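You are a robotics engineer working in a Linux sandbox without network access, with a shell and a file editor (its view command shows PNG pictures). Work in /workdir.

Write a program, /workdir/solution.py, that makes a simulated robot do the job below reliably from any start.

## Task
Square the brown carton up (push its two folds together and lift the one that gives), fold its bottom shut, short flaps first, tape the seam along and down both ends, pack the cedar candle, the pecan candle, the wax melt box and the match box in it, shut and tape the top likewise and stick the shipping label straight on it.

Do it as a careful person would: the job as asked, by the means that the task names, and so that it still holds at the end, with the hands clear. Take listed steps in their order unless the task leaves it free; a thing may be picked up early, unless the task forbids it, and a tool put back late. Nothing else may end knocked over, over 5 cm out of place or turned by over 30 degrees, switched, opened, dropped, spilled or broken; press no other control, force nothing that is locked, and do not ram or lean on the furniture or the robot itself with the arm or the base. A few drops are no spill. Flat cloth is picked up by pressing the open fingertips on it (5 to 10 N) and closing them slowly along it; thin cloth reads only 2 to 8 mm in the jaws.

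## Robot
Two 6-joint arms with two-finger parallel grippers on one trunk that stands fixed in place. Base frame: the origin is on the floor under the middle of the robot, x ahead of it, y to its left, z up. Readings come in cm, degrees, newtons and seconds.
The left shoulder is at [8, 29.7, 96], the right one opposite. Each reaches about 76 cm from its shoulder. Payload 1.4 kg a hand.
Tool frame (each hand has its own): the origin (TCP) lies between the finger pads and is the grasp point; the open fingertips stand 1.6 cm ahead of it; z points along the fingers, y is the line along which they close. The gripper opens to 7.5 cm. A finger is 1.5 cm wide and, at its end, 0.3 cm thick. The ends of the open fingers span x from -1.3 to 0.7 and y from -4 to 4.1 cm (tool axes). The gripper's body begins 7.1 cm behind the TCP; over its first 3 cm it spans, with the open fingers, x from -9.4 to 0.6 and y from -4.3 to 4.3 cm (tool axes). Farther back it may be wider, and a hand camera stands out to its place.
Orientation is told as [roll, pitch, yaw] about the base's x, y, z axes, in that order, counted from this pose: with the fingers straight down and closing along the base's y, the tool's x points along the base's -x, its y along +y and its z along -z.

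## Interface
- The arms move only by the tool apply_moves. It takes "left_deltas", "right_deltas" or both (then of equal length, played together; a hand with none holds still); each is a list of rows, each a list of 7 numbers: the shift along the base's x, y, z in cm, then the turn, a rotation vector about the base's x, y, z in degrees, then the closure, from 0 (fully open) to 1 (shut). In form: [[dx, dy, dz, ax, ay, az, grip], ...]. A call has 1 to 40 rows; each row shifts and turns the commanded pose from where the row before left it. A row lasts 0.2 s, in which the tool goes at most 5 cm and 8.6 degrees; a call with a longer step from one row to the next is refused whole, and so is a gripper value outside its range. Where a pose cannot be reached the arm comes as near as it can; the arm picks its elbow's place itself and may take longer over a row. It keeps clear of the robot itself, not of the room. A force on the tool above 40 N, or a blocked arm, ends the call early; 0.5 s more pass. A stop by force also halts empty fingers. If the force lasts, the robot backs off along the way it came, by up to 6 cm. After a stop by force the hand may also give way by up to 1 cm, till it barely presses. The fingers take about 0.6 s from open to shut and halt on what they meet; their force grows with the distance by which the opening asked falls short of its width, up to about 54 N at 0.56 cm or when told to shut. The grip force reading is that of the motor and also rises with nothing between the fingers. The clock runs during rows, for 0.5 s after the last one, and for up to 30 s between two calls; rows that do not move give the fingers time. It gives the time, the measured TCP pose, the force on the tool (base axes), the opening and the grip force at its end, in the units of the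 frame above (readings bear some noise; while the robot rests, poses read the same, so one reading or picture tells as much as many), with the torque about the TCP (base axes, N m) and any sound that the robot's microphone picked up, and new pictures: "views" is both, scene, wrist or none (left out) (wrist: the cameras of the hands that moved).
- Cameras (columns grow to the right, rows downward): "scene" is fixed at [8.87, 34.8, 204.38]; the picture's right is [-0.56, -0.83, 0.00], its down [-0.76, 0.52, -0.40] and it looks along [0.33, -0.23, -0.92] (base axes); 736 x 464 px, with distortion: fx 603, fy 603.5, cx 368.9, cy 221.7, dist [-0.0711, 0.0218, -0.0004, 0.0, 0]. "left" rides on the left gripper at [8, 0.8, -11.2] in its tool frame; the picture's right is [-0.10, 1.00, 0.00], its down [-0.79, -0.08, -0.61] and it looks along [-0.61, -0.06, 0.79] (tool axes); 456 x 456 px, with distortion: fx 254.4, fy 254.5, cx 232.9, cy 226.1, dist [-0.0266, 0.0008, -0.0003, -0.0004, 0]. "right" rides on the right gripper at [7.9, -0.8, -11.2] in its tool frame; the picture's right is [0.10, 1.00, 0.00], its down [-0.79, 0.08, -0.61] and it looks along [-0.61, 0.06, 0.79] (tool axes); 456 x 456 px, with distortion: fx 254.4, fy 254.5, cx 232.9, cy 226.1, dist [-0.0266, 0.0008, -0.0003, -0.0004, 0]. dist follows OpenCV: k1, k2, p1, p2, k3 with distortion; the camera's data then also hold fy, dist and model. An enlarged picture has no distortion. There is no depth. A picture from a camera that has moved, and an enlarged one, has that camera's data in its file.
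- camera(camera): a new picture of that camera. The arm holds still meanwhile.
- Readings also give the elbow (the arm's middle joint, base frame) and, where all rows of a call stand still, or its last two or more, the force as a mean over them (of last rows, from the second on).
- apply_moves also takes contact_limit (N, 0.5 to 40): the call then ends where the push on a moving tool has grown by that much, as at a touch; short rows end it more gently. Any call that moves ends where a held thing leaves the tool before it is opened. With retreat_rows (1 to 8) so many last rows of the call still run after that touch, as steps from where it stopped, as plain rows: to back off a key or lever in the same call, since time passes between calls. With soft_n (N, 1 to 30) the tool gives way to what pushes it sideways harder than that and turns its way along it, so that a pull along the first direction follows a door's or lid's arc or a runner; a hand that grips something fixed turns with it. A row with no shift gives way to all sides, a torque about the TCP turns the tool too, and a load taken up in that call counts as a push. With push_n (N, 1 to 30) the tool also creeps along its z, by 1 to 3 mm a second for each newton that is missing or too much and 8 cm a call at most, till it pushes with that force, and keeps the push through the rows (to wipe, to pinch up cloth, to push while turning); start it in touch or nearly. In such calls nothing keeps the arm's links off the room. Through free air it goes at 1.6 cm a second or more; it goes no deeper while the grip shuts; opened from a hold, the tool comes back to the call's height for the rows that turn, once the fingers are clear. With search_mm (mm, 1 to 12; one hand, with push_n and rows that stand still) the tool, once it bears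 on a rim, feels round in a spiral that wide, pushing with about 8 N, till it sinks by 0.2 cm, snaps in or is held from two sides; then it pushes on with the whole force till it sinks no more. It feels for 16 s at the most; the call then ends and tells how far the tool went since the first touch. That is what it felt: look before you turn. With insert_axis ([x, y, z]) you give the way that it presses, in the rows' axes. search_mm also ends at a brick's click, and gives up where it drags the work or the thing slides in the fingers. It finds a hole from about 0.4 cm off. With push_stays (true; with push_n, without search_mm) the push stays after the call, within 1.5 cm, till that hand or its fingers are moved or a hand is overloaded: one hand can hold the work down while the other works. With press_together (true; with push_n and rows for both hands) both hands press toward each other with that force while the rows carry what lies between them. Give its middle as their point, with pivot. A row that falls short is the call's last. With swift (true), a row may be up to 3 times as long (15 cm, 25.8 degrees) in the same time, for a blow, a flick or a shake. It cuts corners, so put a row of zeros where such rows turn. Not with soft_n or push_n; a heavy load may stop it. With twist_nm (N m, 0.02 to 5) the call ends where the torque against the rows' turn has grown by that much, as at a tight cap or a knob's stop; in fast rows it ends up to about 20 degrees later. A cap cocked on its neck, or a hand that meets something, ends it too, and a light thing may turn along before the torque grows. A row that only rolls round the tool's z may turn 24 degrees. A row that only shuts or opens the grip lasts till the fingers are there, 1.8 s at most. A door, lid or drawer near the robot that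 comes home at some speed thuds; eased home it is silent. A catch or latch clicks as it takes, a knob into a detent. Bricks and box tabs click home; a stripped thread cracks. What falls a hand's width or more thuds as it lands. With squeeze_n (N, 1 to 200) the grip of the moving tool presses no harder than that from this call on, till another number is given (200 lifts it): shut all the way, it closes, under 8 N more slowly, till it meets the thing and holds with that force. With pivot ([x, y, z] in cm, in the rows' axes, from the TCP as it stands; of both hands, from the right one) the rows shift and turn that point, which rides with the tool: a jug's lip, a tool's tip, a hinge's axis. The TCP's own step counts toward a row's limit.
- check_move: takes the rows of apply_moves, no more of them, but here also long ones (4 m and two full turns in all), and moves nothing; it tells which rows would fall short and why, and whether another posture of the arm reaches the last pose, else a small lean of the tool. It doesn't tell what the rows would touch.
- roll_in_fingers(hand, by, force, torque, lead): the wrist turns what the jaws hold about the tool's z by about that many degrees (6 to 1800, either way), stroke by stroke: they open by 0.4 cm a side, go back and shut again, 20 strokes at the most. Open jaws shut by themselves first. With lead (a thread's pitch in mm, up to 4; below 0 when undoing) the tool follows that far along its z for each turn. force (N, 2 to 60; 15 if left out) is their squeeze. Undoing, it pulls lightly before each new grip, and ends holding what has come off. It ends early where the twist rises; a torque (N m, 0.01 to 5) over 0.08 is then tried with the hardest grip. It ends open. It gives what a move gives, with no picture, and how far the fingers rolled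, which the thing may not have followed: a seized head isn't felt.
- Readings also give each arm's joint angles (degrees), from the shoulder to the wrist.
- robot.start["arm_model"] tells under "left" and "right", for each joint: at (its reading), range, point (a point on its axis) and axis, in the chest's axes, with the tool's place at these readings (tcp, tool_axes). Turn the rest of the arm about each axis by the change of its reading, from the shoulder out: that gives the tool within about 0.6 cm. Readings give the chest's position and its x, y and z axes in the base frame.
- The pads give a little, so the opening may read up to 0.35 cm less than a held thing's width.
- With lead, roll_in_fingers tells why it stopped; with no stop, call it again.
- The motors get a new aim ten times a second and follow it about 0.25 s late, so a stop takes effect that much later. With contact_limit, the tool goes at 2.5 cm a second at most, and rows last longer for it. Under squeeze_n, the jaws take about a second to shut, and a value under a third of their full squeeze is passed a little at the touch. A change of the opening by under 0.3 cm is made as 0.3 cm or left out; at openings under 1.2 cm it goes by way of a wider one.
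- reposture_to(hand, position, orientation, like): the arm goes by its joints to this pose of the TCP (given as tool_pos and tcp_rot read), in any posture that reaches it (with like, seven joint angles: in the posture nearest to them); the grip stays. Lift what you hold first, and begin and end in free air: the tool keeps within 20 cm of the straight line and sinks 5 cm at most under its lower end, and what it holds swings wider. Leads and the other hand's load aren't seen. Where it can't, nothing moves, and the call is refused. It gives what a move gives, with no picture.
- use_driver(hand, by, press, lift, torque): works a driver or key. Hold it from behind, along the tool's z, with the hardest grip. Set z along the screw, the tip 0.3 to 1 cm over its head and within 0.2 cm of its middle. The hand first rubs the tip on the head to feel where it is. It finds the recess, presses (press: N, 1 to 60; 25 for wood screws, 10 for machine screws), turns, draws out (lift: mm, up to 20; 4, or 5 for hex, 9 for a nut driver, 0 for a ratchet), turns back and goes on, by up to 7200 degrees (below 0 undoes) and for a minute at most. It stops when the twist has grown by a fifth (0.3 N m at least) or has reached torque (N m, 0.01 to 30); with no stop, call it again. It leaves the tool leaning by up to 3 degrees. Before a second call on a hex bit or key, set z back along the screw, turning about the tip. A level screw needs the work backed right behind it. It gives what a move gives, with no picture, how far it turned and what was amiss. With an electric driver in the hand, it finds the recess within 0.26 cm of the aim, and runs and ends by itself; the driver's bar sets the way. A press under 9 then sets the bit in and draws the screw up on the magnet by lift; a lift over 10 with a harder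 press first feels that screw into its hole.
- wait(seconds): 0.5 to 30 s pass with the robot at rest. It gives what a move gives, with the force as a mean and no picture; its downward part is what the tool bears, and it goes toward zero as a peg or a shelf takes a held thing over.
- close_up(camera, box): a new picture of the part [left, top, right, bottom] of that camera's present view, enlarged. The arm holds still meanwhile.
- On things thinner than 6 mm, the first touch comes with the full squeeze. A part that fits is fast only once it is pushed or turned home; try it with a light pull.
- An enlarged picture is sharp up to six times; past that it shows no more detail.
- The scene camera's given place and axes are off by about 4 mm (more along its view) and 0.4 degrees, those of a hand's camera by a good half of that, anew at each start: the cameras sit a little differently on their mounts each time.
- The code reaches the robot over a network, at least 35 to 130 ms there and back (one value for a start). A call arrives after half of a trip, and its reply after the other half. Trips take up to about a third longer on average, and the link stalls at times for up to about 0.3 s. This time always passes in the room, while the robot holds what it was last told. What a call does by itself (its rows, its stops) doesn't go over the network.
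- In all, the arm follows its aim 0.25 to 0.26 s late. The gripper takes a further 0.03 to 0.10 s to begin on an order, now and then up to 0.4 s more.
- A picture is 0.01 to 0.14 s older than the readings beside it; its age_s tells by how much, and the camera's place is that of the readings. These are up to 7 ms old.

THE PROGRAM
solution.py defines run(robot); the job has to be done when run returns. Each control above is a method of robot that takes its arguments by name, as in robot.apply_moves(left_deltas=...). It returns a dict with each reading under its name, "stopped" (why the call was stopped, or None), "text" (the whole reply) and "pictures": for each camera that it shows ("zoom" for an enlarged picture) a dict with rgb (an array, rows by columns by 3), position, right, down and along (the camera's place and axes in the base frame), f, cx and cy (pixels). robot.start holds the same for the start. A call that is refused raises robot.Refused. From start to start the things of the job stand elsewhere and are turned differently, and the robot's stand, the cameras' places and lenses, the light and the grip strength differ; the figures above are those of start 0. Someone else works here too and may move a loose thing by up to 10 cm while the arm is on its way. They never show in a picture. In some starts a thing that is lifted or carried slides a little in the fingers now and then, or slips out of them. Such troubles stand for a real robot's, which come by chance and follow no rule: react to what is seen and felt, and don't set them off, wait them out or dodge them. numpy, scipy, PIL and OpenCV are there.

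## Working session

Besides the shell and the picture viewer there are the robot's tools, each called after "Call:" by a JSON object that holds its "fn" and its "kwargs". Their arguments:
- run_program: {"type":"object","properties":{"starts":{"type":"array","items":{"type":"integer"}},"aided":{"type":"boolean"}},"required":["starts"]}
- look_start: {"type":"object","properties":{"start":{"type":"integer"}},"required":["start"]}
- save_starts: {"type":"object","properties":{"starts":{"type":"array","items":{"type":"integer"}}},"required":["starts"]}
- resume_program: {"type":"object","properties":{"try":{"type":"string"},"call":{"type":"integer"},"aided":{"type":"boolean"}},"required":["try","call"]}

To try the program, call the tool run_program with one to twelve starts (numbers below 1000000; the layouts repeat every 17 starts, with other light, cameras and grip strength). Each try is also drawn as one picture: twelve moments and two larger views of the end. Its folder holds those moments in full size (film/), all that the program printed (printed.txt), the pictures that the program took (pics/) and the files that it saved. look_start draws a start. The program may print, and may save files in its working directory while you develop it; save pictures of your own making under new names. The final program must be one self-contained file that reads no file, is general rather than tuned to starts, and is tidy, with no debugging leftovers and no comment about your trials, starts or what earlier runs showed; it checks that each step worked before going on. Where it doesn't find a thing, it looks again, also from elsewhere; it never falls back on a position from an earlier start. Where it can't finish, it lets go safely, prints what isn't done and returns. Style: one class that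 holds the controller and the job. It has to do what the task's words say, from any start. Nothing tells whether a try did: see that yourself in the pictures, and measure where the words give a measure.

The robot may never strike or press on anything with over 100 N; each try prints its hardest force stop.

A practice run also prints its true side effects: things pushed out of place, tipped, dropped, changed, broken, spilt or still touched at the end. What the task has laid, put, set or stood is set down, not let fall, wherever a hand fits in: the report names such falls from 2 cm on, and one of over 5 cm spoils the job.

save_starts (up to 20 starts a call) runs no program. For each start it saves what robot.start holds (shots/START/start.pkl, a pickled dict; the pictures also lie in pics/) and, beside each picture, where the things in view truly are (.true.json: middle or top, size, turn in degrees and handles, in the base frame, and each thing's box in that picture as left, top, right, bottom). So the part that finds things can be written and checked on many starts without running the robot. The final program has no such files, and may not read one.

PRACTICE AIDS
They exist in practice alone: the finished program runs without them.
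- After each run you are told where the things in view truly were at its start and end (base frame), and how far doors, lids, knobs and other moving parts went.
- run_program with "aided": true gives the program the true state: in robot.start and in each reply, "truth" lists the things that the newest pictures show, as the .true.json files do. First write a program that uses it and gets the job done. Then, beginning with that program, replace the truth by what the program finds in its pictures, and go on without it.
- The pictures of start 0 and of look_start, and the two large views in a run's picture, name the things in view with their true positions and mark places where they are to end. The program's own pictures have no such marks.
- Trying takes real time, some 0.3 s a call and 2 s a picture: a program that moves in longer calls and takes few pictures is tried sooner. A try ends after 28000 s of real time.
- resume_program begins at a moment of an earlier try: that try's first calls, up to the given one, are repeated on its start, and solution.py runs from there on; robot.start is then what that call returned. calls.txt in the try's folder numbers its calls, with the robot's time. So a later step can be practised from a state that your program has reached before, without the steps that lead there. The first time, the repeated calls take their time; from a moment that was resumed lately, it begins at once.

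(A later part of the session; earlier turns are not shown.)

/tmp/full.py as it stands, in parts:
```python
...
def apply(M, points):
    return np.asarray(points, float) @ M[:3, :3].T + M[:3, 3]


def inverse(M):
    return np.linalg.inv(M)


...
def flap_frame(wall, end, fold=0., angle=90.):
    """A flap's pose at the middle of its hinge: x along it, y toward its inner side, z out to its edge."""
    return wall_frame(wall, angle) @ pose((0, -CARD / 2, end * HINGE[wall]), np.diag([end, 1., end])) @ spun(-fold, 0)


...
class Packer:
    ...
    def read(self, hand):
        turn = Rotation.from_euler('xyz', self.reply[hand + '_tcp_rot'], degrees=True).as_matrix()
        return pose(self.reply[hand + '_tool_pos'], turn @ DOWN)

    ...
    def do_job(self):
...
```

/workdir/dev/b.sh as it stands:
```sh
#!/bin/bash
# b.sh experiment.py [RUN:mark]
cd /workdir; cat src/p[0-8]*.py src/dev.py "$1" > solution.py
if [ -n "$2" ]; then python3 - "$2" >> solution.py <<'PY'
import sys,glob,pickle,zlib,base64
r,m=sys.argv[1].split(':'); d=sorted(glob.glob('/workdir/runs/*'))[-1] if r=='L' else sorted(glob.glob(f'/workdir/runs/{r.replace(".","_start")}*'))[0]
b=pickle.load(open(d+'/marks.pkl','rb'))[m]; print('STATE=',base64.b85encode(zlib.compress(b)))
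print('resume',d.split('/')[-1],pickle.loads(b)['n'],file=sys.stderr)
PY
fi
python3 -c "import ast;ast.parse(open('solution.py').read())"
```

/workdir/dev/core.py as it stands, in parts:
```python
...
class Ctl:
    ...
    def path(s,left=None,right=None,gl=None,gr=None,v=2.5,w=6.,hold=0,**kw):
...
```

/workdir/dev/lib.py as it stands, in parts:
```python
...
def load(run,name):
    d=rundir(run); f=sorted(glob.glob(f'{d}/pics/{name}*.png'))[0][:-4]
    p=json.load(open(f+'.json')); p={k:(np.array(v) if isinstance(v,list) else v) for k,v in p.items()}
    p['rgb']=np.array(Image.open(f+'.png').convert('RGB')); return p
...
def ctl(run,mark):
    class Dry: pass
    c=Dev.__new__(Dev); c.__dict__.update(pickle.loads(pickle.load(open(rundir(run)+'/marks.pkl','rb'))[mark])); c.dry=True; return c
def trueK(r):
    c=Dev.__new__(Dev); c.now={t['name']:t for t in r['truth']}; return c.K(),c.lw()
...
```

View /workdir/dev/o.png

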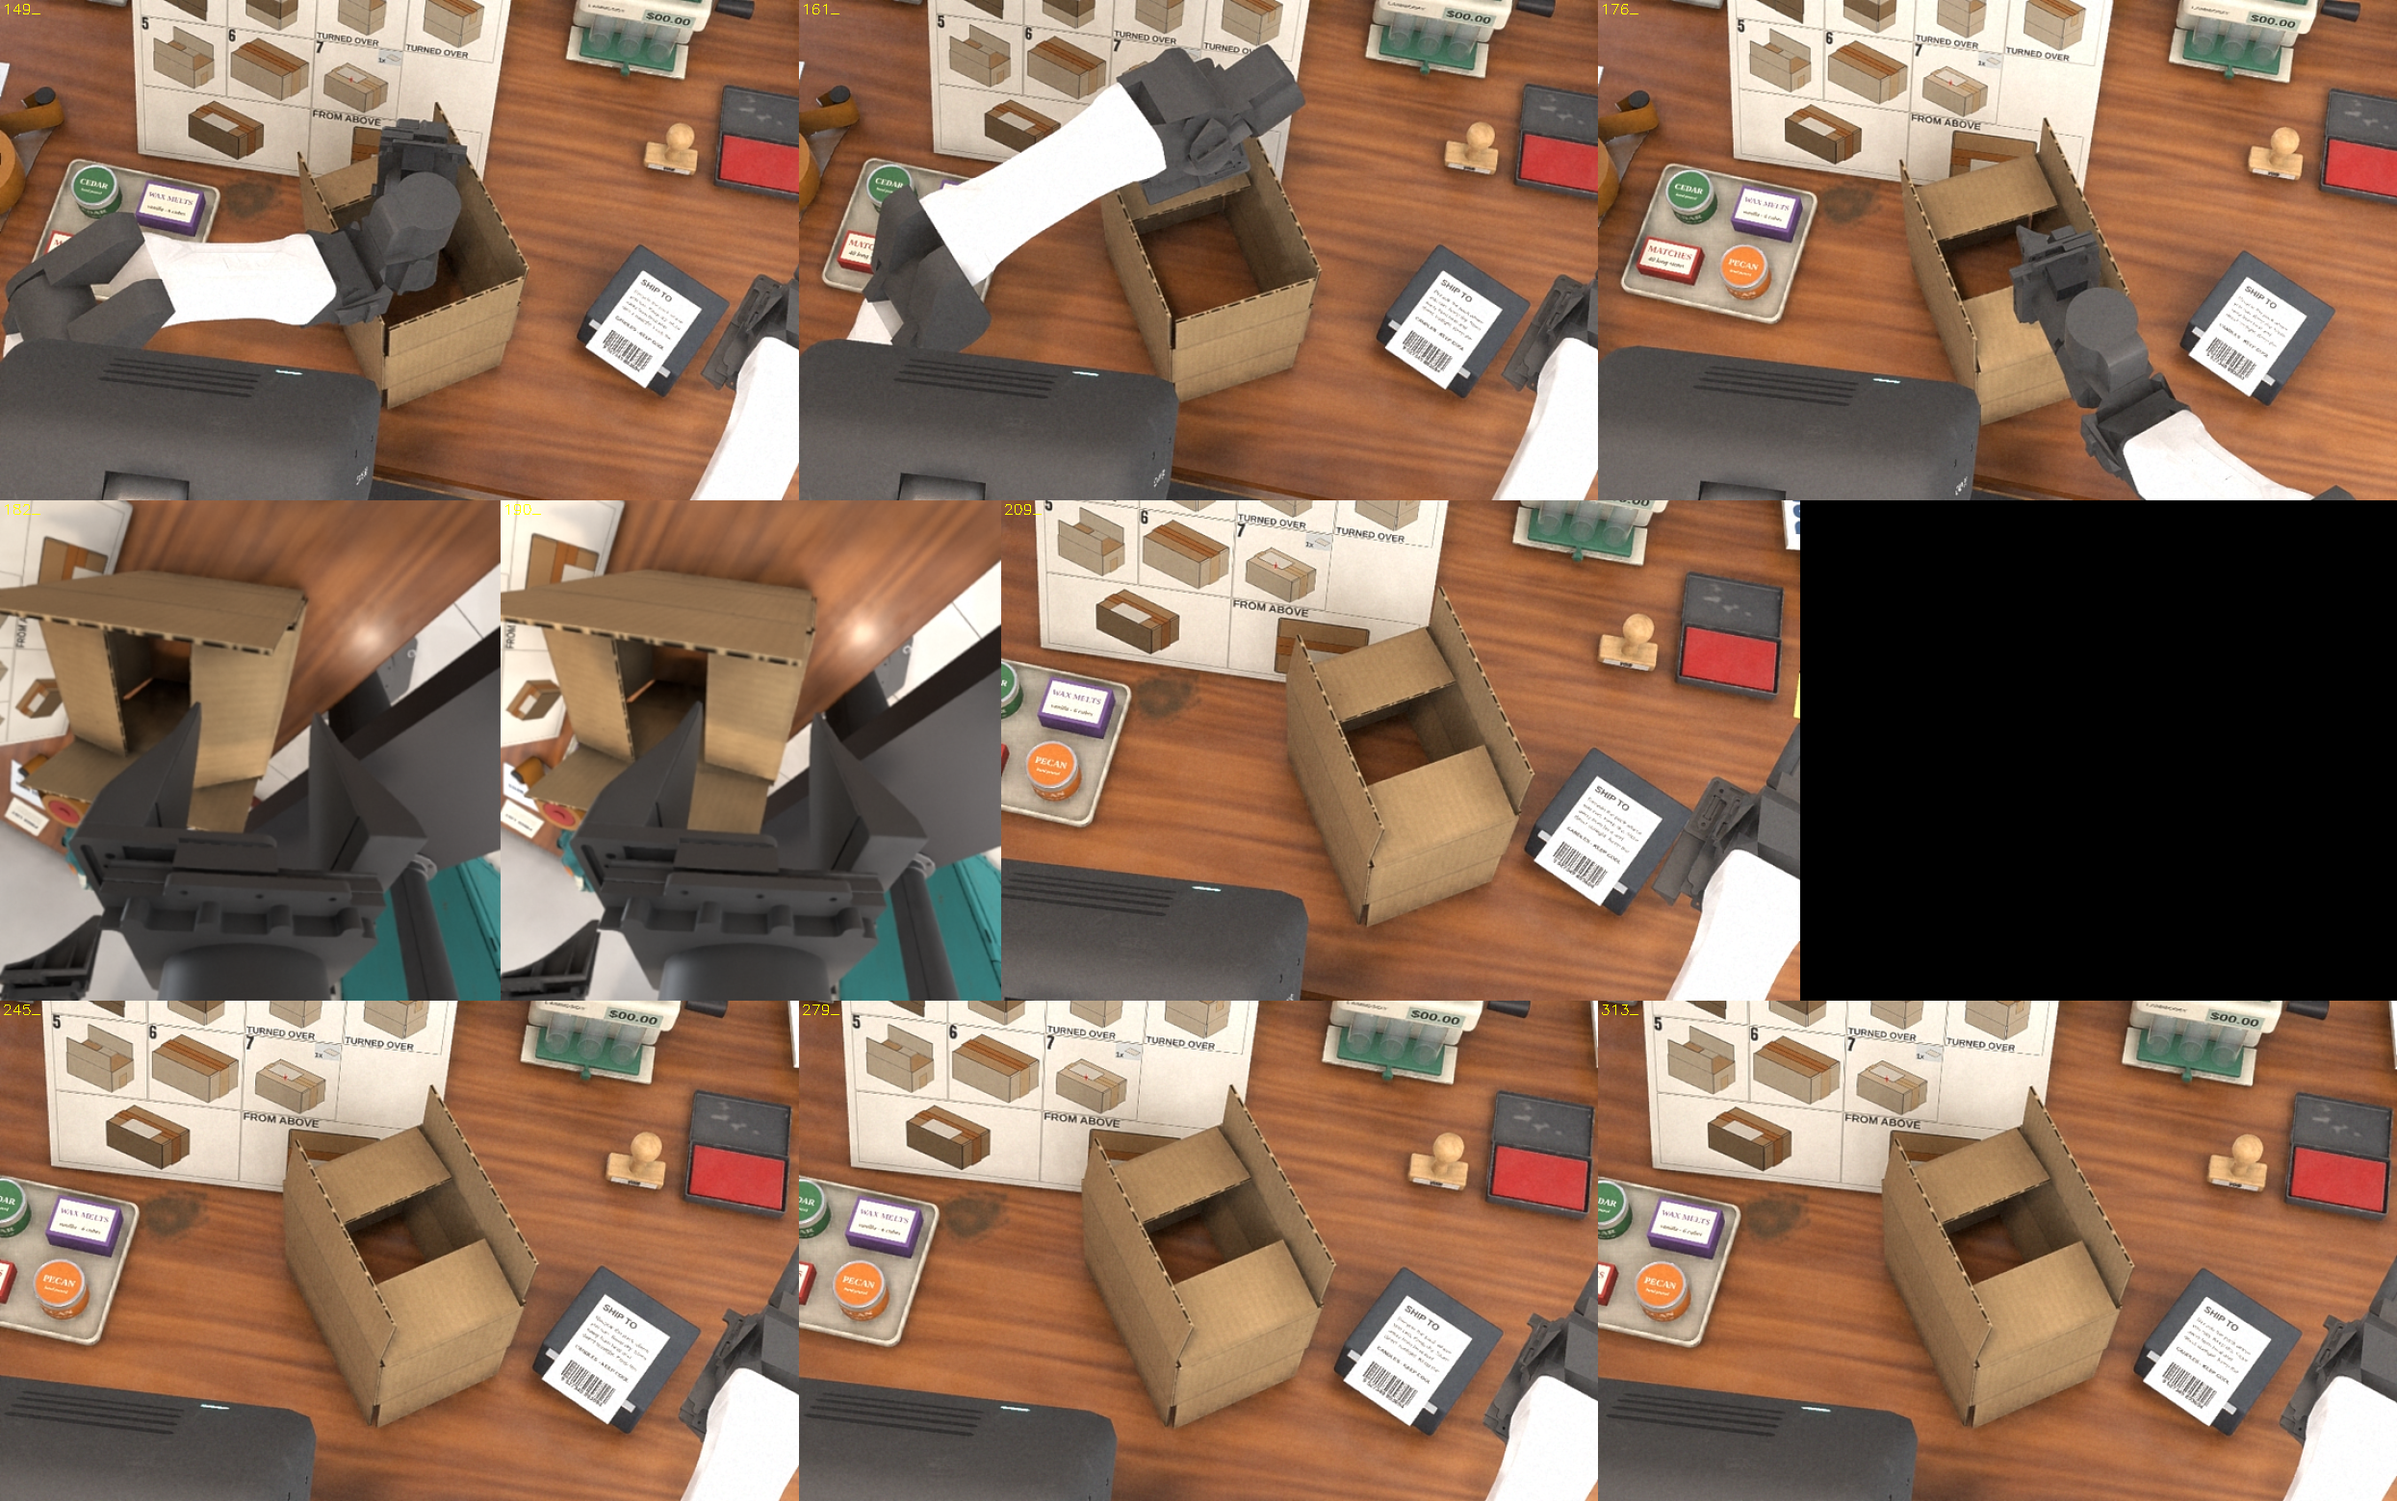

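```bash
cd /workdir && cat > dev/e1.py <<'E'
QUIET=True
ATTEMPTS=2
def experiment(c):
    c.do_job()
E
dev/b.sh dev/e1.py; grep -n "def creasing_path" -A22 src/p0_geom.py; grep -n "def carton_moved" -A42 src/p2_see.py; grep -n "def note_" -A22 src/dev.py
```

```text
485:def creasing_path(K, flap, style):
486-    """The poses of a hand that goes astride a wall. Style: its place, its lean along and at first across the wall, its roll."""
487-    along, lean, across, roll = style
488-    turn = lambda depth: spun(across * np.interp(depth, [-8, 3], [1, .15]), 0) @ spun(lean, 1) @ pose(R=DOWN) @ spun(roll)
489-    return K @ flap_frame(*flap) @ [tip_pose(vec(along, middle, -depth), turn(depth)[:3, :3]) for depth, middle in ASTRIDE]
490-
491-
492-def seam_frame(K, end):
493-    """The pose of the middle of the seam at this end: x along it, z out of the carton."""
494-    return K @ pose((0, 0, end * (LONG_HINGE + CARD / 2)), np.diag([1., end, end]))
495-
496-
497-def gun_grip(tilt, along, facing):
498-    """The tool's pose in the gun's frame: tilted toward the head, its camera on that side (facing 1) or behind (-1)."""
499-    return pose((along, 0, 0), axes(vec(sin(tilt), 0, -cos(tilt)), facing * X))
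500-
501-
502-def gun_on(seam, along, height, lean):
503-    """The gun's pose with its roller at this place over the seam, the handle leaning back by so many degrees."""
504-    R = np.column_stack([vec(sin(lean), 0, -cos(lean)), vec(-cos(lean), 0, -sin(lean)), Y])
505-    return seam @ pose(vec(along, 0, height) - R @ ROLLER, R)
506-
507-
78:    def carton_moved(self, **options):
79-        """Looks at the carton again, farther round if need be. True if it is not where it was."""
80-        before, angle = self.carton, self.angle
81-        if self.look_at_carton(**options) < GOOD_FIT:
82-            self.place_carton(before, angle=angle)
83-            if self.look_at_carton(**{**options, 'doubt': 12}) < POOR_FIT:
84-                self.place_carton(before, angle=angle)
85-                raise RuntimeError('the carton is lost from sight')
86-        return apart(before, self.carton) > 1.2
87-
88-    def till_still(self, **options):
89-        """Yields anew for as long as the carton is afterwards found to have been moved."""
90-        for _ in range(4):
91-            yield
92-            if not self.carton_moved(**options):
93-                return
94-        raise RuntimeError('the carton does not stay in its place')
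95-
96-    def find_carton(self):
97-        """Finds the flat carton in the scene camera's picture, or else in those of the hands."""
98-        for camera in ('scene', *SIDE):
99-            if camera in SIDE:
100-                self.look_over(camera, vec(42, 0, TABLE), 48)
101-            flat, score = flat_carton(self.picture(camera))
102-            if score > .45:
103-                self.place_carton(lying(flat, FLAT))
104-                if self.look_at_carton(hands=[camera] * (camera in SIDE), bent=.2) > GOOD_FIT:
105-                    return
106-            if camera in SIDE:
107-                self.park(camera)
108-        raise RuntimeError('the flat carton is not to be seen')
109-
110-    def sight_of_carton(self, camera):
111-        """What a new picture shows of the carton: the hand's reading, the picture as read, and points on edges in it."""
112-        plates = carton_plates(self.carton, None, FLAT)
113-        points, boxes = plate_points(plates), list(plates.values())
114-        picture = self.picture(camera, box_corners(pose(points.mean(0)), np.ptp(points, axis=0) / 2 + 3) if camera == 'scene' else None)
115-        pivot = picture['position'] if camera == 'scene' else self.measured(camera)[:3, 3]
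116-        build = lambda p: [(inverse(nudge(p, pivot)) @ M, half) for M, half in boxes]
117-        spread = (.5, .5, .5, .5, .5, .5) if camera == 'scene' else (1, 1, 1, 3.5, 3.5, 3.5)
118-        p, quality = fit_boxes(card_views([picture], points), build, np.zeros(6), spread, (6, 2.5, 1, .5), self.random, .7)
119-        numbers, local, normals, _ = visible_edges(picture, build(p), .7)
120-        if quality < .45 or len(numbers) < 60:
83:    def note_(s,tag,*extra,hs=tuple(SIDE),p=None,half=15):
84-        if s.pics and not s.dry: s.snap(f'{tag}'+''.join(' '+fm(e) for e in extra),p,half,hs)
85-    def log_(s,what,o,room):
86-        o=np.array(o,float)
87-        if s.verbose: print(f'<{what}:',(fm(o[:3,3])+f'{heading(o[:,0]):.0f}') if o.shape==(4,4) else fm(o,0),fm(room)[1:-1]+'>',end=' ')
88-    tight=[]
89-    def tight_(s,r,st): s.tight=s.tight[-40:]+[(r,st)]
90-    def changed(s):
91-        now=s.state(); was=getattr(s,'was',''); s.was=now
92-        import re; sp=lambda t: re.findall(r'[^ \[]+(?:\[[^\]]*\])?',t)
93-        return ' '.join(w for w in sp(now) if w not in sp(was))
94-    def tapes(s): return ' '.join(str({k:v for k,v in t.items() if k not in('box',)}) for n,t in s.now.items() if 'tape' in n and 'gun' not in n)
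95-    def rep(s,tag,S):
96-        if s.dry or not s.pics: return
97-        s.picture('scene',box_corners(pose(S[:3,3]),vec(20,20,8))); L=inverse(S)@s.measured('left')@inverse(s.grip)
98-        K=s.K(); o=''
99-        if K is not None:
100-            e=np.sign(K[2,2]); d=s.shift if hasattr(s,'shift') else vec(.6,.55,0)
101-            H=gun_true(s,shifted(s.measured('left')@inverse(s.grip),-d)); T=inverse(seam_frame(K,e))@H
102-            o=f"true{fm(apply(T,ROLLER))} l{np.degrees(np.arctan2(T[0,0],-T[2,0])):.0f} s{np.degrees(np.arcsin(T[2,2])):.0f} y{np.degrees(np.arcsin(T[0,2])):.0f}"
103-        print(f'#{s.n}',tag,fm(apply(L,ROLLER)),o,'F',fm(S[:3,:3].T@s.force('left'),0),s.changed())
104-    def irep(s,name,grip,M=None):
105-        if s.dry or not s.pics: return
```

Call:
{"fn": "run_program", "kwargs": {"starts": [224,226,230], "aided": true}}

```text
start 224: the program ran to its end; ended at 1512 s after 736 calls; force stops 0; side effects: none; picture: runs/103_start224/film.png
truly, at the start (base frame, cm): cedar candle middle [62.6, 40.3, 78.3], turned -90.0 degrees; brown carton inside top [42.9, 11.1, 83.6], turned -95.0 degrees; pecan candle middle [54.7, 31.4, 78.3], turned -90.0 degrees; wax melt box middle [62.7, 31.3, 77.8], turned -90.0 degrees; match box middle [54.6, 40.5, 77.5], turned -90.0 degrees; shipping label middle [53.7, -23.6, 83.5], turned -103.0 degrees; brown carton back bottom flap middle [37.3, -3.0, 77.1], turned to 0.0 degrees (shut 90.0, open 0.0); brown carton back wall middle [46.1, -3.8, 77.1], turned to 178.0 degrees (shut 90.0, open 0.0); brown carton front bottom flap middle [38.6, 11.4, 76.2], turned to 0.0 degrees (shut 90.0, open 0.0); brown carton left bottom flap middle [39.3, 14.7, 76.8], turned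 to 0.0 degrees (shut 90.0, open 0.0); brown carton back top flap middle [54.8, -4.5, 77.1], turned to 0.0 degrees (shut 90.0, open 0.0); brown carton left wall middle [47.6, 13.9, 76.8], turned to 2.0 degrees (shut 90.0, open 0.0); brown carton front top flap middle [56.1, 9.9, 76.2], turned to 0.0 degrees (shut 90.0, open 0.0); label feeder middle [56.2, -24.1, 79.7], turned -103.0 degrees; brown carton left top flap middle [56.0, 13.2, 76.8], turned to 0.0 degrees (shut 90.0, open 0.0); teal t-shirt middle [49.1, 73.9, 79.1], its own corners (two of the hem, then the upper outer ends) [[45.9, 72.8, 76.9], [48.5, 72.1, 76.1], [54.9, 65.3, 76.1], [46.4, 83.9, 76.2]], the middle of its top edge [53.5, 75.6, 76.2], 21% lying open
truly, at the end (base frame, cm): brown carton middle [47.9, -9.0, 81.2], turned -147.0 degrees; shipping label middle [42.3, -0.5, 86.5], turned -56.0 degrees; brown carton right wall middle [34.8, -8.6, 81.2], turned to 89.1 degrees (shut 90.0, open 0.0); brown carton right top flap middle [37.9, -6.6, 85.9], turned to 90.0 degrees (shut 90.0, open 0.0); label feeder middle [56.2, -24.1, 79.7], turned -103.0 degrees; brown carton front top flap middle [45.9, -5.9, 86.3], turned to 90.3 degrees (shut 90.0, open 0.0); order tray middle [58.8, 35.9, 76.6], turned -90.0 degrees; brown carton back wall middle [39.6, 3.4, 81.2], turned to 90.9 degrees (shut 90.0, open 0.0); red tape gun middle [55.9, 54.6, 78.9], turned -5.0 degrees; brown carton back top flap middle [41.6, 0.3, 86.3], turned to 90.3 degrees (shut 90.0, open 0.0); brown carton left top flap middle [49.7, 1.0, 85.9], turned to 90.0 degrees (shut 90.0, open 0.0)
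truly, parts that move: brown carton back bottom flap turns from 90 (shut) to 0 (open) degrees: 0 at the start, 0 to 90.5 on the way, 90 at the end; brown carton back wall turns from 90 (shut) to 0 (open) degrees: 178 at the start, 45 to 178 on the way, 90.9 at the end; brown carton front bottom flap turns from 90 (shut) to 0 (open) degrees: 0 at the start, 0 to 90.5 on the way, 90 at the end; brown carton left bottom flap turns from 90 (shut) to 0 (open) degrees: 0 at the start, -0.5 to 172 on the way, 89.7 at the end; brown carton back top flap turns from 90 (shut) to 0 (open) degrees: 0 at the start, -1.8 to 90.5 on the way, 90.3 at the end; brown carton left wall turns from 90 (shut) to 0 (open) degrees: 2 at the start, 2 to 135 on the way, 89.1 at the end; brown carton front top flap turns from 90 (shut) to 0 (open) degrees: 0 at the start, -2.8 to 90.5 on the way, 90.3 at the end; brown carton left top flap turns from 90 (shut) to 0 (open) degrees: 0 at the start, -1.5 to 161.7 on the way, 90 at the end
s1=31/55 s2=40/71 s3=70/134 s4=177/375 s5=278/586 s6=369/741 s7=413/819 #442:the left forearm #444:the left forearm s8=454/893 s9=481/945 s10=572/1148 s11=664/1339 s12=679/1370 s13=710/1422 s14=736/1512 real 2105

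start 226: the program ran to its end; ended at 1662 s after 802 calls; force stops 0; side effects: none; picture: runs/103_start226/film.png
truly, at the start (base frame, cm): brown carton middle [46.2, 3.0, 76.2], turned -92.0 degrees; cedar candle middle [62.0, 29.4, 78.3], turned -91.0 degrees; brown carton inside top [41.7, 3.2, 83.6], turned -92.0 degrees; pecan candle middle [54.0, 20.6, 78.3], turned -91.0 degrees; wax melt box middle [62.0, 20.4, 77.8], turned -91.0 degrees; match box middle [54.0, 29.7, 77.5], turned -91.0 degrees; shipping label middle [49.3, -35.9, 83.5], turned -118.0 degrees; brown carton back bottom flap middle [36.8, -11.1, 77.1], turned to 0.0 degrees (shut 90.0, open 0.0); brown carton right bottom flap middle [37.1, -14.4, 76.4], turned to -0.0 degrees (shut 90.0, open 0.0); brown carton front bottom flap middle [37.5, 3.4, 76.2], turned to 0.0 degrees (shut 90.0, open 0.0); brown carton left bottom flap middle [38.0, 6.6, 76.8], turned to 0.0 degrees (shut 90.0, open 0.0); brown carton back wall middle [45.6, -11.5, 77.1], turned to 178.0 degrees (shut 90.0, open 0.0); brown carton right wall middle [45.4, -14.7, 76.4], turned to 2.0 degrees (shut 90.0, open 0.0); brown carton left wall middle [46.3, 6.3, 76.8], turned to 2.0 degrees (shut 90.0, open 0.0); brown carton back top flap middle [54.3, -11.8, 77.1], turned to 0.0 degrees (shut 90.0, open 0.0); brown carton right top flap middle [53.8, -15.1, 76.4], turned to -0.0 degrees (shut 90.0, open 0.0)
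truly, at the end (base frame, cm): brown carton middle [46.9, -7.6, 81.2], turned -148.0 degrees; pecan candle middle [40.5, -4.5, 78.6], turned -149.0 degrees; shipping label middle [41.1, 0.4, 86.5], turned -63.0 degrees; red tape gun middle [51.6, 45.7, 78.9], turned -3.0 degrees; brown carton back wall middle [38.9, 4.8, 81.2], turned to 91.3 degrees (shut 90.0, open 0.0); teal t-shirt middle [49.1, 63.9, 79.1], its own corners (two of the hem, then the upper outer ends) [[45.9, 62.8, 76.9], [48.5, 62.2, 76.1], [54.9, 55.3, 76.1], [46.4, 73.9, 76.2]], the middle of its top edge [53.4, 65.6, 76.2], 21% lying open; brown carton back top flap middle [40.8, 1.7, 86.3], turned to 90.2 degrees (shut 90.0, open 0.0); order tray middle [57.9, 25.0, 76.6], turned -91.0 degrees; brown carton left top flap middle [48.9, 2.2, 85.9], turned to 89.9 degrees (shut 90.0, open 0.0)
truly, parts that move: brown carton back bottom flap turns from 90 (shut) to 0 (open) degrees: 0 at the start, 0 to 90.4 on the way, 90 at the end; brown carton right bottom flap turns from 90 (shut) to 0 (open) degrees: -0 at the start, -0 to 172 on the way, 89.7 at the end; brown carton front bottom flap turns from 90 (shut) to 0 (open) degrees: 0 at the start, -0.4 to 90.4 on the way, 90 at the end; brown carton left bottom flap turns from 90 (shut) to 0 (open) degrees: 0 at the start, -0.1 to 172 on the way, 89.7 at the end; brown carton back wall turns from 90 (shut) to 0 (open) degrees: 178 at the start, 45 to 178 on the way, 91.3 at the end; brown carton right wall turns from 90 (shut) to 0 (open) degrees: 2 at the start, 2 to 135 on the way, 88.7 at the end; brown carton left wall turns from 90 (shut) to 0 (open) degrees: 2 at the start, 2 to 135 on the way, 88.7 at the end; brown carton back top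 flap turns from 90 (shut) to 0 (open) degrees: 0 at the start, -0.5 to 90.3 on the way, 90.2 at the end
s1=31/56 s2=40/69 s3=71/130 s4=178/364 s5=297/611 #348:the left forearm s6=404/795 s7=442/868 s8=481/940 s9=503/988 s10=641/1299 s11=732/1491 s12=748/1524 s13=777/1575 s14=802/1661 real 2277

start 230: the program ran to its end; ended at 930 s after 455 calls; force stops 0; side effects: none; picture: runs/103_start230/film.png
truly, at the start (base frame, cm): brown carton middle [36.5, 6.6, 76.2], turned -102.0 degrees; cedar candle middle [45.5, 34.4, 78.3], turned -91.0 degrees; brown carton inside top [32.1, 7.5, 83.6], turned -102.0 degrees; pecan candle middle [37.5, 25.6, 78.3], turned -91.0 degrees; wax melt box middle [45.5, 25.4, 77.8], turned -91.0 degrees; match box middle [37.5, 34.7, 77.5], turned -91.0 degrees; shipping label middle [39.3, -30.5, 83.5], turned -116.0 degrees; brown carton back bottom flap middle [25.0, -5.8, 77.1], turned to 0.0 degrees (shut 90.0, open 0.0); brown carton back wall middle [33.6, -7.6, 77.1], turned to 178.0 degrees (shut 90.0, open 0.0); brown carton front bottom flap middle [27.9, 8.4, 76.2], turned to 0.0 degrees (shut 90.0, open 0.0); order tray middle [41.4, 30.0, 76.6], turned -91.0 degrees; brown carton left bottom flap middle [29.0, 11.5, 76.8], turned to 0.0 degrees (shut 90.0, open 0.0); brown carton back top flap middle [42.2, -9.3, 77.1], turned to 0.0 degrees (shut 90.0, open 0.0); brown carton left wall middle [37.2, 9.8, 76.8], turned to 2.0 degrees (shut 90.0, open 0.0); brown carton front top flap middle [45.1, 4.9, 76.2], turned to 0.0 degrees (shut 90.0, open 0.0); brown carton left top flap middle [45.4, 8.1, 76.8], turned to 0.0 degrees (shut 90.0, open 0.0)
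truly, at the end (base frame, cm): brown carton middle [38.1, -2.0, 88.4], turned -144.0 degrees; cedar candle middle [45.5, 34.4, 78.3], turned -91.0 degrees; brown carton inside top [42.5, -8.1, 92.8], turned -144.0 degrees; pecan candle middle [37.5, 25.6, 78.3], turned -91.0 degrees; wax melt box middle [45.5, 25.4, 77.8], turned -91.0 degrees; match box middle [37.5, 34.7, 77.5], turned -91.0 degrees; shipping label middle [39.3, -30.5, 83.5], turned -116.0 degrees; label feeder middle [41.7, -31.6, 79.7], turned -116.0 degrees; brown carton right wall middle [33.9, -14.3, 88.4], turned to 90.2 degrees (shut 90.0, open 0.0); brown carton right bottom flap middle [36.8, -12.2, 93.6], turned to 80.8 degrees (shut 90.0, open 0.0); order tray middle [41.4, 30.0, 76.6], turned -91.0 degrees; red tape gun middle [41.2, 48.3, 78.9], turned 0.0 degrees; brown carton back bottom flap middle [47.0, -14.1, 97.1], turned to -1.1 degrees (shut 90.0, open 0.0); brown carton right top flap middle [33.9, -14.3, 80.0], turned to 0.1 degrees (shut 90.0, open 0.0); brown carton back wall middle [46.9, -14.0, 88.3], turned to 89.8 degrees (shut 90.0, open 0.0); brown carton front bottom flap middle [38.6, -2.7, 97.1], turned to 12.1 degrees (shut 90.0, open 0.0)
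truly, parts that move: brown carton back bottom flap turns from 90 (shut) to 0 (open) degrees: 0 at the start, -1.2 to 0 on the way, -1.1 at the end; brown carton back wall turns from 90 (shut) to 0 (open) degrees: 178 at the start, 45 to 178 on the way, 89.8 at the end; brown carton front bottom flap turns from 90 (shut) to 0 (open) degrees: 0 at the start, 0 to 26 on the way, 12.1 at the end; brown carton left bottom flap turns from 90 (shut) to 0 (open) degrees: 0 at the start, 0 to 155.4 on the way, 80.1 at the end; brown carton back top flap turns from 90 (shut) to 0 (open) degrees: 0 at the start, -0.3 to 19 on the way, 19 at the end; brown carton left wall turns from 90 (shut) to 0 (open) degrees: 2 at the start, 2 to 135 on the way, 90.2 at the end; brown carton front top flap turns from 90 (shut) to 0 (open) degrees: 0 at the start, -6.5 to 3.8 on the way, -0.3 at the end; brown carton left top flap turns from 90 (shut) to 0 (open) degrees: 0 at the start, 0 to 2.8 on the way, 1.4 at the end
s1=31/54 s2=40/68 s3=81/158 [#305 Run the front flap does not stay folded] [#453 Run the front flap does not stay folded] real 969
```

```bash
cd /workdir && awk '/@s3=/{f=1} f' runs/103_start230/log.txt | head -42 | cut -c1-200; grep -a "held\|label" runs/103_start226/log.txt | cut -c1-300 | tail -4; grep -n "def palm_pose" -B1 -A12 src/p0_geom.py; grep -n "^ASTRIDE\|^PALM\|^LABEL" src/p0_geom.py; grep -n "def loaded" -A14 src/p0_geom.py
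```

```text
@s3=81 t158 <work on the carton: [39.0 -4.0 88.4]36 2.1> <hold: [0.0 -1.6 -3.0]-1 1.3> <pinch: [40 15 15 32 15 15] > #85 saw q0.71/1  err[0.2 0.2 0.0]-0,-0 | 
<skew: [] 0.5> #96 saw q0.94/1  err[0.2 0.2 0.0]-0,1 | w89 K[40.7 -4.2 88.4] x68
<draw the carton square: [] 1.4> #99 saw q0.93/1  err[0.2 0.2 0.0]-0,0 | 
#105 saw q0.92/1  err[0.2 0.1 0.0]-0,1 | w90 K[39.0 -4.1 88.4] x37
<fold left left: [-4 150 5 20 0] 0.6 0.6> #111 saw q0.88/1  err[0.2 0.1 0.0]-0,1 | K[39.0 -4.2 88.4]
<flap: [56 28] 6.9 6.7> #120 saw q0.87/1 lb56 err[0.2 0.1 0.0]-0,0 | lb56 w89 K[39.1 -4.2 88.4]
<crease left: [4 7 -45 180] 0.7 0.1> #125 saw q0.86/2 lb56 err[0.5 0.3 0.1]1,-1 | K[39.2 -4.2 88.4]
#133 saw q0.88/2  err[0.4 0.1 0.0]-0,-1 | lb80 w87 K[39.7 -3.8 88.4] x34
<fold right right: [0 0 5 12 0] 0.4 1.1> #137 saw q0.84/1  err[0.2 0.0 0.0]-0,-1 | K[39.6 -3.8 88.4]
<flap: [54 18] 5.0 4.6> #146 saw q0.80/1 rb54 err[0.2 0.0 0.0]-0,-1 | rb56 K[38.3 -4.3 88.4]
<crease right: [4 0 12 180] 0.0 1.3> #151 saw q0.78/2 rb54 err[0.3 0.1 0.0]-0,-0 | 
#159 saw q0.76/2  err[0.3 0.1 0.0]-0,1 | rb81 K[37.3 -4.9 88.4]
<fold front left: [0 0 5 12 0] 1.1 0.1> #163 saw q0.82/1  err[0.3 0.1 0.1]-0,1 | K[37.2 -4.9 88.4]
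<flap: [8 8] 5.0 5.4> #172 saw q0.84/1 fb8 err[0.3 0.1 0.1]-0,-0 | fb8 w90 K[40.8 -9.6 88.4] x33
<flap: [83 83] 5.6 5.6> #175 saw q0.87/1 lb83 fb8 err[0.3 0.1 0.1]-0,-0 | 
<flap: [84 56] 5.9 5.8> #176 saw q0.87/1 lb83 rb84 fb8 err[0.2 0.1 0.1]-0,-0 | 
<hold: [0.0 0.0 2.0]0 2.0> <pinch: [32 60 60 40 -30 -30] > #180 saw q0.85/1 lb83 rb84 fb8 err[0.2 0.1 0.0]-0,-0 | bt7 lb80
<skew: [] 0.1> #191 saw q0.84/1 lb83 rb84 fb8 err[0.2 0.1 0.1]-0,0 | w88 K[39.3 -3.9 88.4] x36
<fold front left: [0 0 5 12 0] 1.1 -0.4> #196 saw q0.82/1 lb83 rb84 fb8 err[0.2 0.1 0.1]-1,0 | fb8
<flap: [9 9] 5.5 5.5> #205 saw q0.86/1 lb83 rb84 fb9 err[0.2 0.1 0.1]-0,-0 | fb10 w90 K[42.8 -8.4 88.4] x37
<flap: [83 28] 5.8 5.3> #208 saw q0.88/1 lb83 rb84 fb9 err[0.2 0.1 0.1]-0,-0 | 
<flap: [84 56] 5.7 5.6> #209 saw q0.88/1 lb83 rb84 fb9 err[0.2 0.1 0.1]-0,-0 | 
<hold: [0.0 0.0 2.0]0 2.0> <pinch: [32 60 60 32 0 0] > #212 saw q0.84/1 lb83 rb84 fb9 err[0.2 0.1 0.1]-0,-1 | bt8 lb80
<skew: [] -1.3> #223 saw q0.80/1 lb83 rb84 fb9 err[0.3 0.1 0.0]-0,-0 | w89 K[39.2 -4.0 88.4] x36
<fold front left: [0 0 5 12 0] 1.1 -0.4> #228 saw q0.80/1 lb83 rb84 fb9 err[0.3 0.1 0.1]-0,0 | fb10
<flap: [10 10] 5.6 5.6> #237 saw q0.85/1 lb83 rb84 fb10 err[0.3 0.1 0.1]-0,-0 | w90 K[42.8 -8.3 88.4] x37
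<flap: [82 28] 5.8 5.3> #240 saw q0.88/1 lb82 rb84 fb10 err[0.2 0.0 0.1]-0,-0 | 
<flap: [84 56] 5.7 5.6> #241 saw q0.88/1 lb82 rb84 fb10 err[0.2 0.0 0.1]-0,-0 | 
<hold: [0.0 0.0 2.0]0 2.0> <pinch: [32 60 60 32 0 0] > #244 saw q0.84/1 lb82 rb84 fb10 err[0.2 0.1 0.1]-0,-0 | bt8 lb80
<skew: [] -1.9> #255 saw q0.81/1 lb82 rb84 fb10 err[0.3 0.1 0.1]-0,-0 | w89 K[39.4 -3.9 88.4] x36
<fold front left: [0 0 5 12 0] 1.1 -0.4> #260 saw q0.82/1 lb82 rb84 fb10 err[0.2 0.1 0.1]-0,0 | fb10
<flap: [11 10] 5.5 5.5> #269 saw q0.86/1 lb82 rb84 fb11 err[0.2 0.1 0.1]-0,-0 | fb11 w90 K[43.0 -8.1 88.4] x37
<flap: [82 28] 5.8 5.3> #272 saw q0.87/1 lb82 rb84 fb11 err[0.2 0.1 0.1]-0,-0 | K[43.0 -8.1 88.3]
<flap: [84 56] 5.8 5.6> #273 saw q0.88/1 lb82 rb84 fb11 err[0.2 0.1 0.1]-0,-0 | 
<hold: [0.0 0.0 2.0]0 2.0> <pinch: [32 60 60 32 0 0] > #276 saw q0.85/1 lb82 rb84 fb11 err[0.2 0.1 0.1]-0,-0 | bt8 lb80 K[43.0 -8.2 88.4] x36
<skew: [] -1.5> #287 saw q0.81/1 lb82 rb84 fb11 err[0.3 0.1 0.1]-0,-0 | w89 K[39.4 -3.9 88.4]
<fold front left: [0 0 5 12 0] 1.1 -0.4> #292 saw q0.80/1 lb82 rb84 fb11 err[0.3 0.1 0.1]-0,0 | fb11
<flap: [12 12] 5.7 5.7> #301 saw q0.87/1 lb82 rb84 fb12 err[0.2 0.1 0.1]-1,0 | fb12 w90 K[42.6 -7.9 88.4]
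<flap: [82 28] 5.9 5.4> #304 saw q0.90/1 lb82 rb84 fb12 err[0.2 0.1 0.1]-0,0 | K[42.6 -7.9 88.3]
<flap: [84 55] 5.9 5.7> #305 saw q0.89/1 lb82 rb84 fb12 err[0.2 0.1 0.1]-0,0 | 

attempt>fold_shut
<held: [95] -0.2 0.5 -6.1> <press the label on: [315 0 15] 3.7> 
@s13=777 t1575 <press the label on: [270 0 15] 3.7> #782 saw q0.85/1 lt86 rt82 err[0.5 -0.3 0.0]0,-0 | fb90 lb90 K[42.9 -1.4 81.2]
<label: [41.6 0.0 86.6]27 12.3> <label lies: [-0.6 -0.2 0.0]-5 0.0> 
@s14=802 t1661 The carton is packed, taped and labelled.
470-
471:def palm_pose(K, end, wall, style, angle):
472-    """The pose of a hand whose fingers lie with their flat side on a flap's edge.
473-
474-    Style: the place along the flap, the fingers' heading off the inward one, their dip at first and at last, the roll.
475-    """
476-    along, across, first, last, roll = np.moveaxis(np.asarray(style, float), -1, 0)
477-    dip = first + (last - first) * np.clip((angle - 40) / 45, 0, 1)
478-    R = Rotation.from_euler('ZXZ', np.stack([across, -90 - dip, 90 + roll], -1), degrees=True).as_matrix()
479-    edge = apply(flap_frame(wall, end, angle), np.stack(np.broadcast_arrays(along, -CARD / 2, FLAP), -1))
480-    M = np.zeros(R.shape[:-2] + (4, 4))
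481-    M[..., :3, :3], M[..., :3, 3], M[..., 3, 3] = R, apply(inverse(flap_frame(wall, end)), edge) - R @ PALM, 1
482-    return K @ flap_frame(wall, end) @ M
483-
28:PALM = np.array([.65, 0, -2.2])
51:ASTRIDE = (-8, .8), (-5.5, .8), (-3, 1.2), (-1, 1.6), (.4, 1.6), (1.8, 1.6), (3, 1.6), (3, .4)
71:LABEL_LENGTH, LABEL_WIDTH, LABEL_HEIGHT, LABEL_BITE = 11.4, 7.6, 83.5, 1.3
72:LABEL_HALF = np.array([LABEL_LENGTH / 2, LABEL_WIDTH / 2, .01])
73:LABEL_DROOP, LABEL_DIP, LABEL_ASIDE, DAB = 16., 30., 2.6, 7.
240:def loaded(hand, M, force, point=None):
241-    """The command that leaves the soft arm at M while the tool exerts this force at the point."""
242-    q = solve_joints(hand, M)[0]
243-    _, points, joint_axes = arm_frames(hand, q)
244-    point = apply(M, FINGERTIP) if point is None else point
245-    torque = np.cross(joint_axes, point - points) @ force / 100
246-    return arm_frames(hand, np.clip(q + np.degrees(torque / JOINT_STIFFNESS), JOINT_LOW + 1, JOINT_HIGH - 1))[0]
247-
248-
249-def base_error(hand, errors):
250-    return nudge(np.r_[errors[12:], 0], arm_base(hand))
251-
252-
253-def true_pose(hand, read, errors):
254-    """Where the tool truly is when the arm, which has these errors, reads that pose."""
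```

```bash
cd /workdir && cat > /tmp/a.py <<'E'
exec(open('/workdir/dev/lib.py').read())
import re
for d in sorted(glob.glob('runs/10[013]_*')):
    run=d
    if not os.path.exists(d+'/log.txt'): continue
    txt=open(d+'/log.txt',errors='ignore').read()
    L=pickle.load(open(d+'/replies.pkl','rb')); L={r['n']:r for r in L}
    c=ctl(d,'s3')
    out=[]
    for m in re.finditer(r'<crease (\w+): \[([^\]]*)\][^#]*#(\d+) saw',txt):
        hand=m[1]; n=int(m[3])
        gaps=[(L[k][f'{hand}_finger_gap'],k) for k in range(n+1,n+8) if k in L and f'{hand}_finger_gap' in L[k]]
        if not gaps: print(L[n+1].keys()); sys.exit()
        g,k=min(gaps)
        r=L[k]; c.reading=r; c.readings=r
        if d.endswith('230') and not out: print([a for a,v in c.__dict__.items() if isinstance(v,dict) and f'{hand}_finger_gap' in v])
        nxt=next(j for j in range(k,k+12) if 'truth' in L.get(j,{}) and L[j]['truth'])
        prv=next(j for j in range(n,0,-1) if L.get(j,{}).get('truth') and trueK(L[j])[0] is not None)
        K=trueK(L[prv])[0]; end='bottom' if K[2,2]<0 else 'top'
        tip=c.tip(hand); side='left' if apply(inverse(K),tip)[0]*np.sign(flap_frame('left',1)[0,3])>0 else 'right'
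        a=[t for j in (nxt,nxt+1) for t in L.get(j,{}).get('truth',[]) if t['name']==f'brown carton {side} {end} flap']
        ang=[v for kk,v in a[0].items() if 'turn' in kk][-1] if a else None
        out.append(f"{side[0]}{end[0]} {m[2].split()[2]} d{K[2,3]+4.7-tip[2]:.1f} g{g:.1f}>{ang if not isinstance(ang,dict) else list(ang.values())[0]}")
    print(d[-3:],' | '.join(out))
E
python3 /tmp/a.py 2>&1 | cut -c1-190 | tail -26
```

```text
Traceback (most recent call last):
  File "/tmp/a.py", line 22, in <module>
    ang=[v for kk,v in a[0].items() if 'turn' in kk][-1] if a else None
        ~~~~~~~~~~~~~~~~~~~~~~~~~~~~~~~~~~~~~~~~~~~~^^^^
IndexError: list index out of range
```

```bash
cd /workdir && grep -n "def lw" -A2 src/dev.py | cut -c1-200; grep -n "def state" -A8 src/dev.py | cut -c1-220; grep -n "def measured" -A6 src/p1_ctl.py; grep -n "def gap" -A2 src/p1_ctl.py
```

```text
58:    def lw(s): return s.ang('left wall') or s.ang('right wall') or (180-s.ang('back wall') if s.ang('back wall') else 90)
59-    def K(s):
60-        th=s.lw(); a=[];b=[]
67:    def state(s):
68-        o=sorted(''.join(w[0] for w in n.split()[2:4])+f"{t['now']:.0f}" for n,t in s.now.items() if 'flap' in n and abs(t['now'])>2.5)
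69-        K=s.K()
70-        if K is not None: o.append(f"w{s.lw():.0f} K{fm(K[:3,3])} x{heading(K[:3,0]):.0f}"+(f" tilt{fm(K[2,:3],2)}" if np.abs(K[2,:3]).max()<.9995 else ''))
71-        return ' '.join(o)
72-    def seen_(s,q,n):
73-        K=s.K(); e=''
74-        if K is not None: e=f'err{fm(s.carton[:3,3]-K[:3,3])}{wrap(heading(s.carton[:,0])-heading(K[:,0])):.0f},{s.angle-s.lw():.0f}'
75-        if s.verbose: print(f'#{s.n} saw q{q:.2f}/{n}',' '.join(f'{w[0]}{"tb"[e_<0]}{a:.0f}' for (w,e_),a in s.folds.items() if 3<a and a not in(90,92)),e,'|',s.changed())
37:    def measured(self, hand):
38-        return true_pose(hand, self.read(hand), self.errors[hand])
39-
40-    def joints(self, hand, M, give=0.):
41-        errors = self.errors[hand]
42-        return solve_joints(hand, M)[0], solve_joints(hand, inverse(base_error(hand, errors)) @ M, errors[:6], give)[1]
43-
51:    def gap(self, hand):
52-        return self.reply[hand + '_finger_gap']
53-
```

```bash
cd /workdir && sed -i "s/c.reading=r; c.readings=r/c.reply=r/; s/ang=\[v for kk.*/ang=round(a[0]['now']) if a else None/; /d.endswith('230')/d" /tmp/a.py && python3 /tmp/a.py 2>&1 | cut -c1-190 | tail -26
```

```text
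189 lb -45 d3.3 g1.1>170 | rb 12 d4.5 g0.9>172 | lt -25 d3.8 g1.7>162 | rt 0 d4.3 g0.9>172
199 lb -35 d3.5 g2.1>156 | rb 12 d4.3 g1.6>161 | lt -25 d3.9 g1.6>162 | rt 0 d4.3 g1.9>158
200 lb -35 d3.6 g1.0>172 | rb 12 d4.2 g1.6>163 | lt -25 d3.7 g4.5>134 | lt -25 d3.5 g4.2>134 | lt -25 d3.5 g4.2>134 | lt -25 d3.4 g4.2>134 | lt -25 d3.5 g4.2>134 | lt -25 d3.4 g4.2>134 | lt 
201 lb -35 d3.4 g0.9>172 | rb 12 d4.0 g0.8>172 | lt -25 d3.7 g1.6>162 | rt 0 d4.3 g0.9>172
202 lb -35 d3.1 g1.4>162 | rb 12 d4.3 g1.5>164 | lt -25 d3.7 g1.6>161 | rt 0 d4.3 g1.5>165
203 lb -35 d3.4 g2.5>152 | lb -45 d3.5 g1.0>172 | rb 12 d4.1 g1.2>168 | lt -25 d3.9 g1.7>162 | rt 0 d4.4 g1.9>161
205 lb -45 d3.5 g1.1>170 | rb 12 d4.1 g1.0>170 | lt -25 d4.0 g1.6>162 | rt 0 d4.3 g0.9>172
213 lb -45 d3.4 g0.9>172 | rb 12 d3.8 g2.3>152 | rb 12 d3.8 g1.9>157 | lt -35 d3.0 g1.7>156 | rt 0 d4.2 g1.9>159 | lt 0 d3.0 g1.2>161
204 lb -35 d3.9 g1.4>166 | rb 12 d4.0 g1.6>162 | lt -45 d3.0 g1.5>161 | rt 0 d4.5 g1.7>162
206 lb -45 d2.8 g0.8>172 | rb 12 d4.1 g0.9>172 | lt -25 d3.5 g1.4>162 | rt 0 d4.4 g0.9>172
207 lb -35 d3.6 g0.9>172 | rb 12 d4.3 g0.9>172 | lt -25 d3.7 g1.6>162 | rt 0 d4.5 g0.9>172
208 lb -35 d3.3 g1.0>171 | rb 12 d4.2 g1.1>169 | lt -25 d3.6 g1.6>161 | rt 0 d4.3 g1.4>165
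209 lb -35 d3.8 g0.9>172 | rb 12 d4.5 g0.9>172 | lt -25 d3.8 g1.6>162 | rt 0 d4.5 g0.9>172
210 lb -45 d4.0 g1.4>168 | rb 12 d4.3 g1.6>163 | lt -25 d4.0 g1.8>162 | rt 0 d4.5 g1.5>166
211 lb -35 d3.8 g0.9>172 | rb 12 d4.0 g1.2>168 | lt -35 d3.1 g1.5>161 | rt 0 d4.3 g1.6>165
212 lb -35 d3.4 g1.4>165 | rb 12 d4.0 g1.6>161 | lt -25 d3.5 g2.0>157 | rt 0 d4.3 g1.2>168
214 lb -35 d3.4 g1.0>170 | rb 12 d4.3 g1.0>170 | lt -25 d3.8 g2.1>156 | rt 0 d4.2 g0.9>172 | lt -12 d3.1 g1.2>162
215 lb -45 d3.2 g0.8>172 | rb 12 d4.1 g0.8>172 | lt -25 d3.6 g1.5>162 | rt 0 d4.2 g0.9>172
217 lb -35 d3.7 g0.9>172 | rb 12 d4.3 g0.9>172 | lt -35 d3.7 g1.7>162 | rt 0 d4.4 g1.7>163
218 lb -45 d3.1 g1.2>168 | rb 12 d4.1 g1.1>169 | lt -25 d2.9 g1.4>162 | rt 0 d4.2 g0.8>172
224 lb -35 d3.9 g1.0>172 | rb 12 d4.3 g0.8>172 | lt -25 d3.5 g1.6>162 | rt 0 d4.4 g0.9>172
226 lb -35 d3.8 g0.9>172 | rb 12 d4.4 g0.8>172 | lt -25 d3.6 g1.6>162 | rt 0 d4.1 g4.0>136 | rt 0 d4.0 g4.0>136
230 lb -45 d3.3 g2.2>155 | rb 12 d3.9 g2.0>157
```

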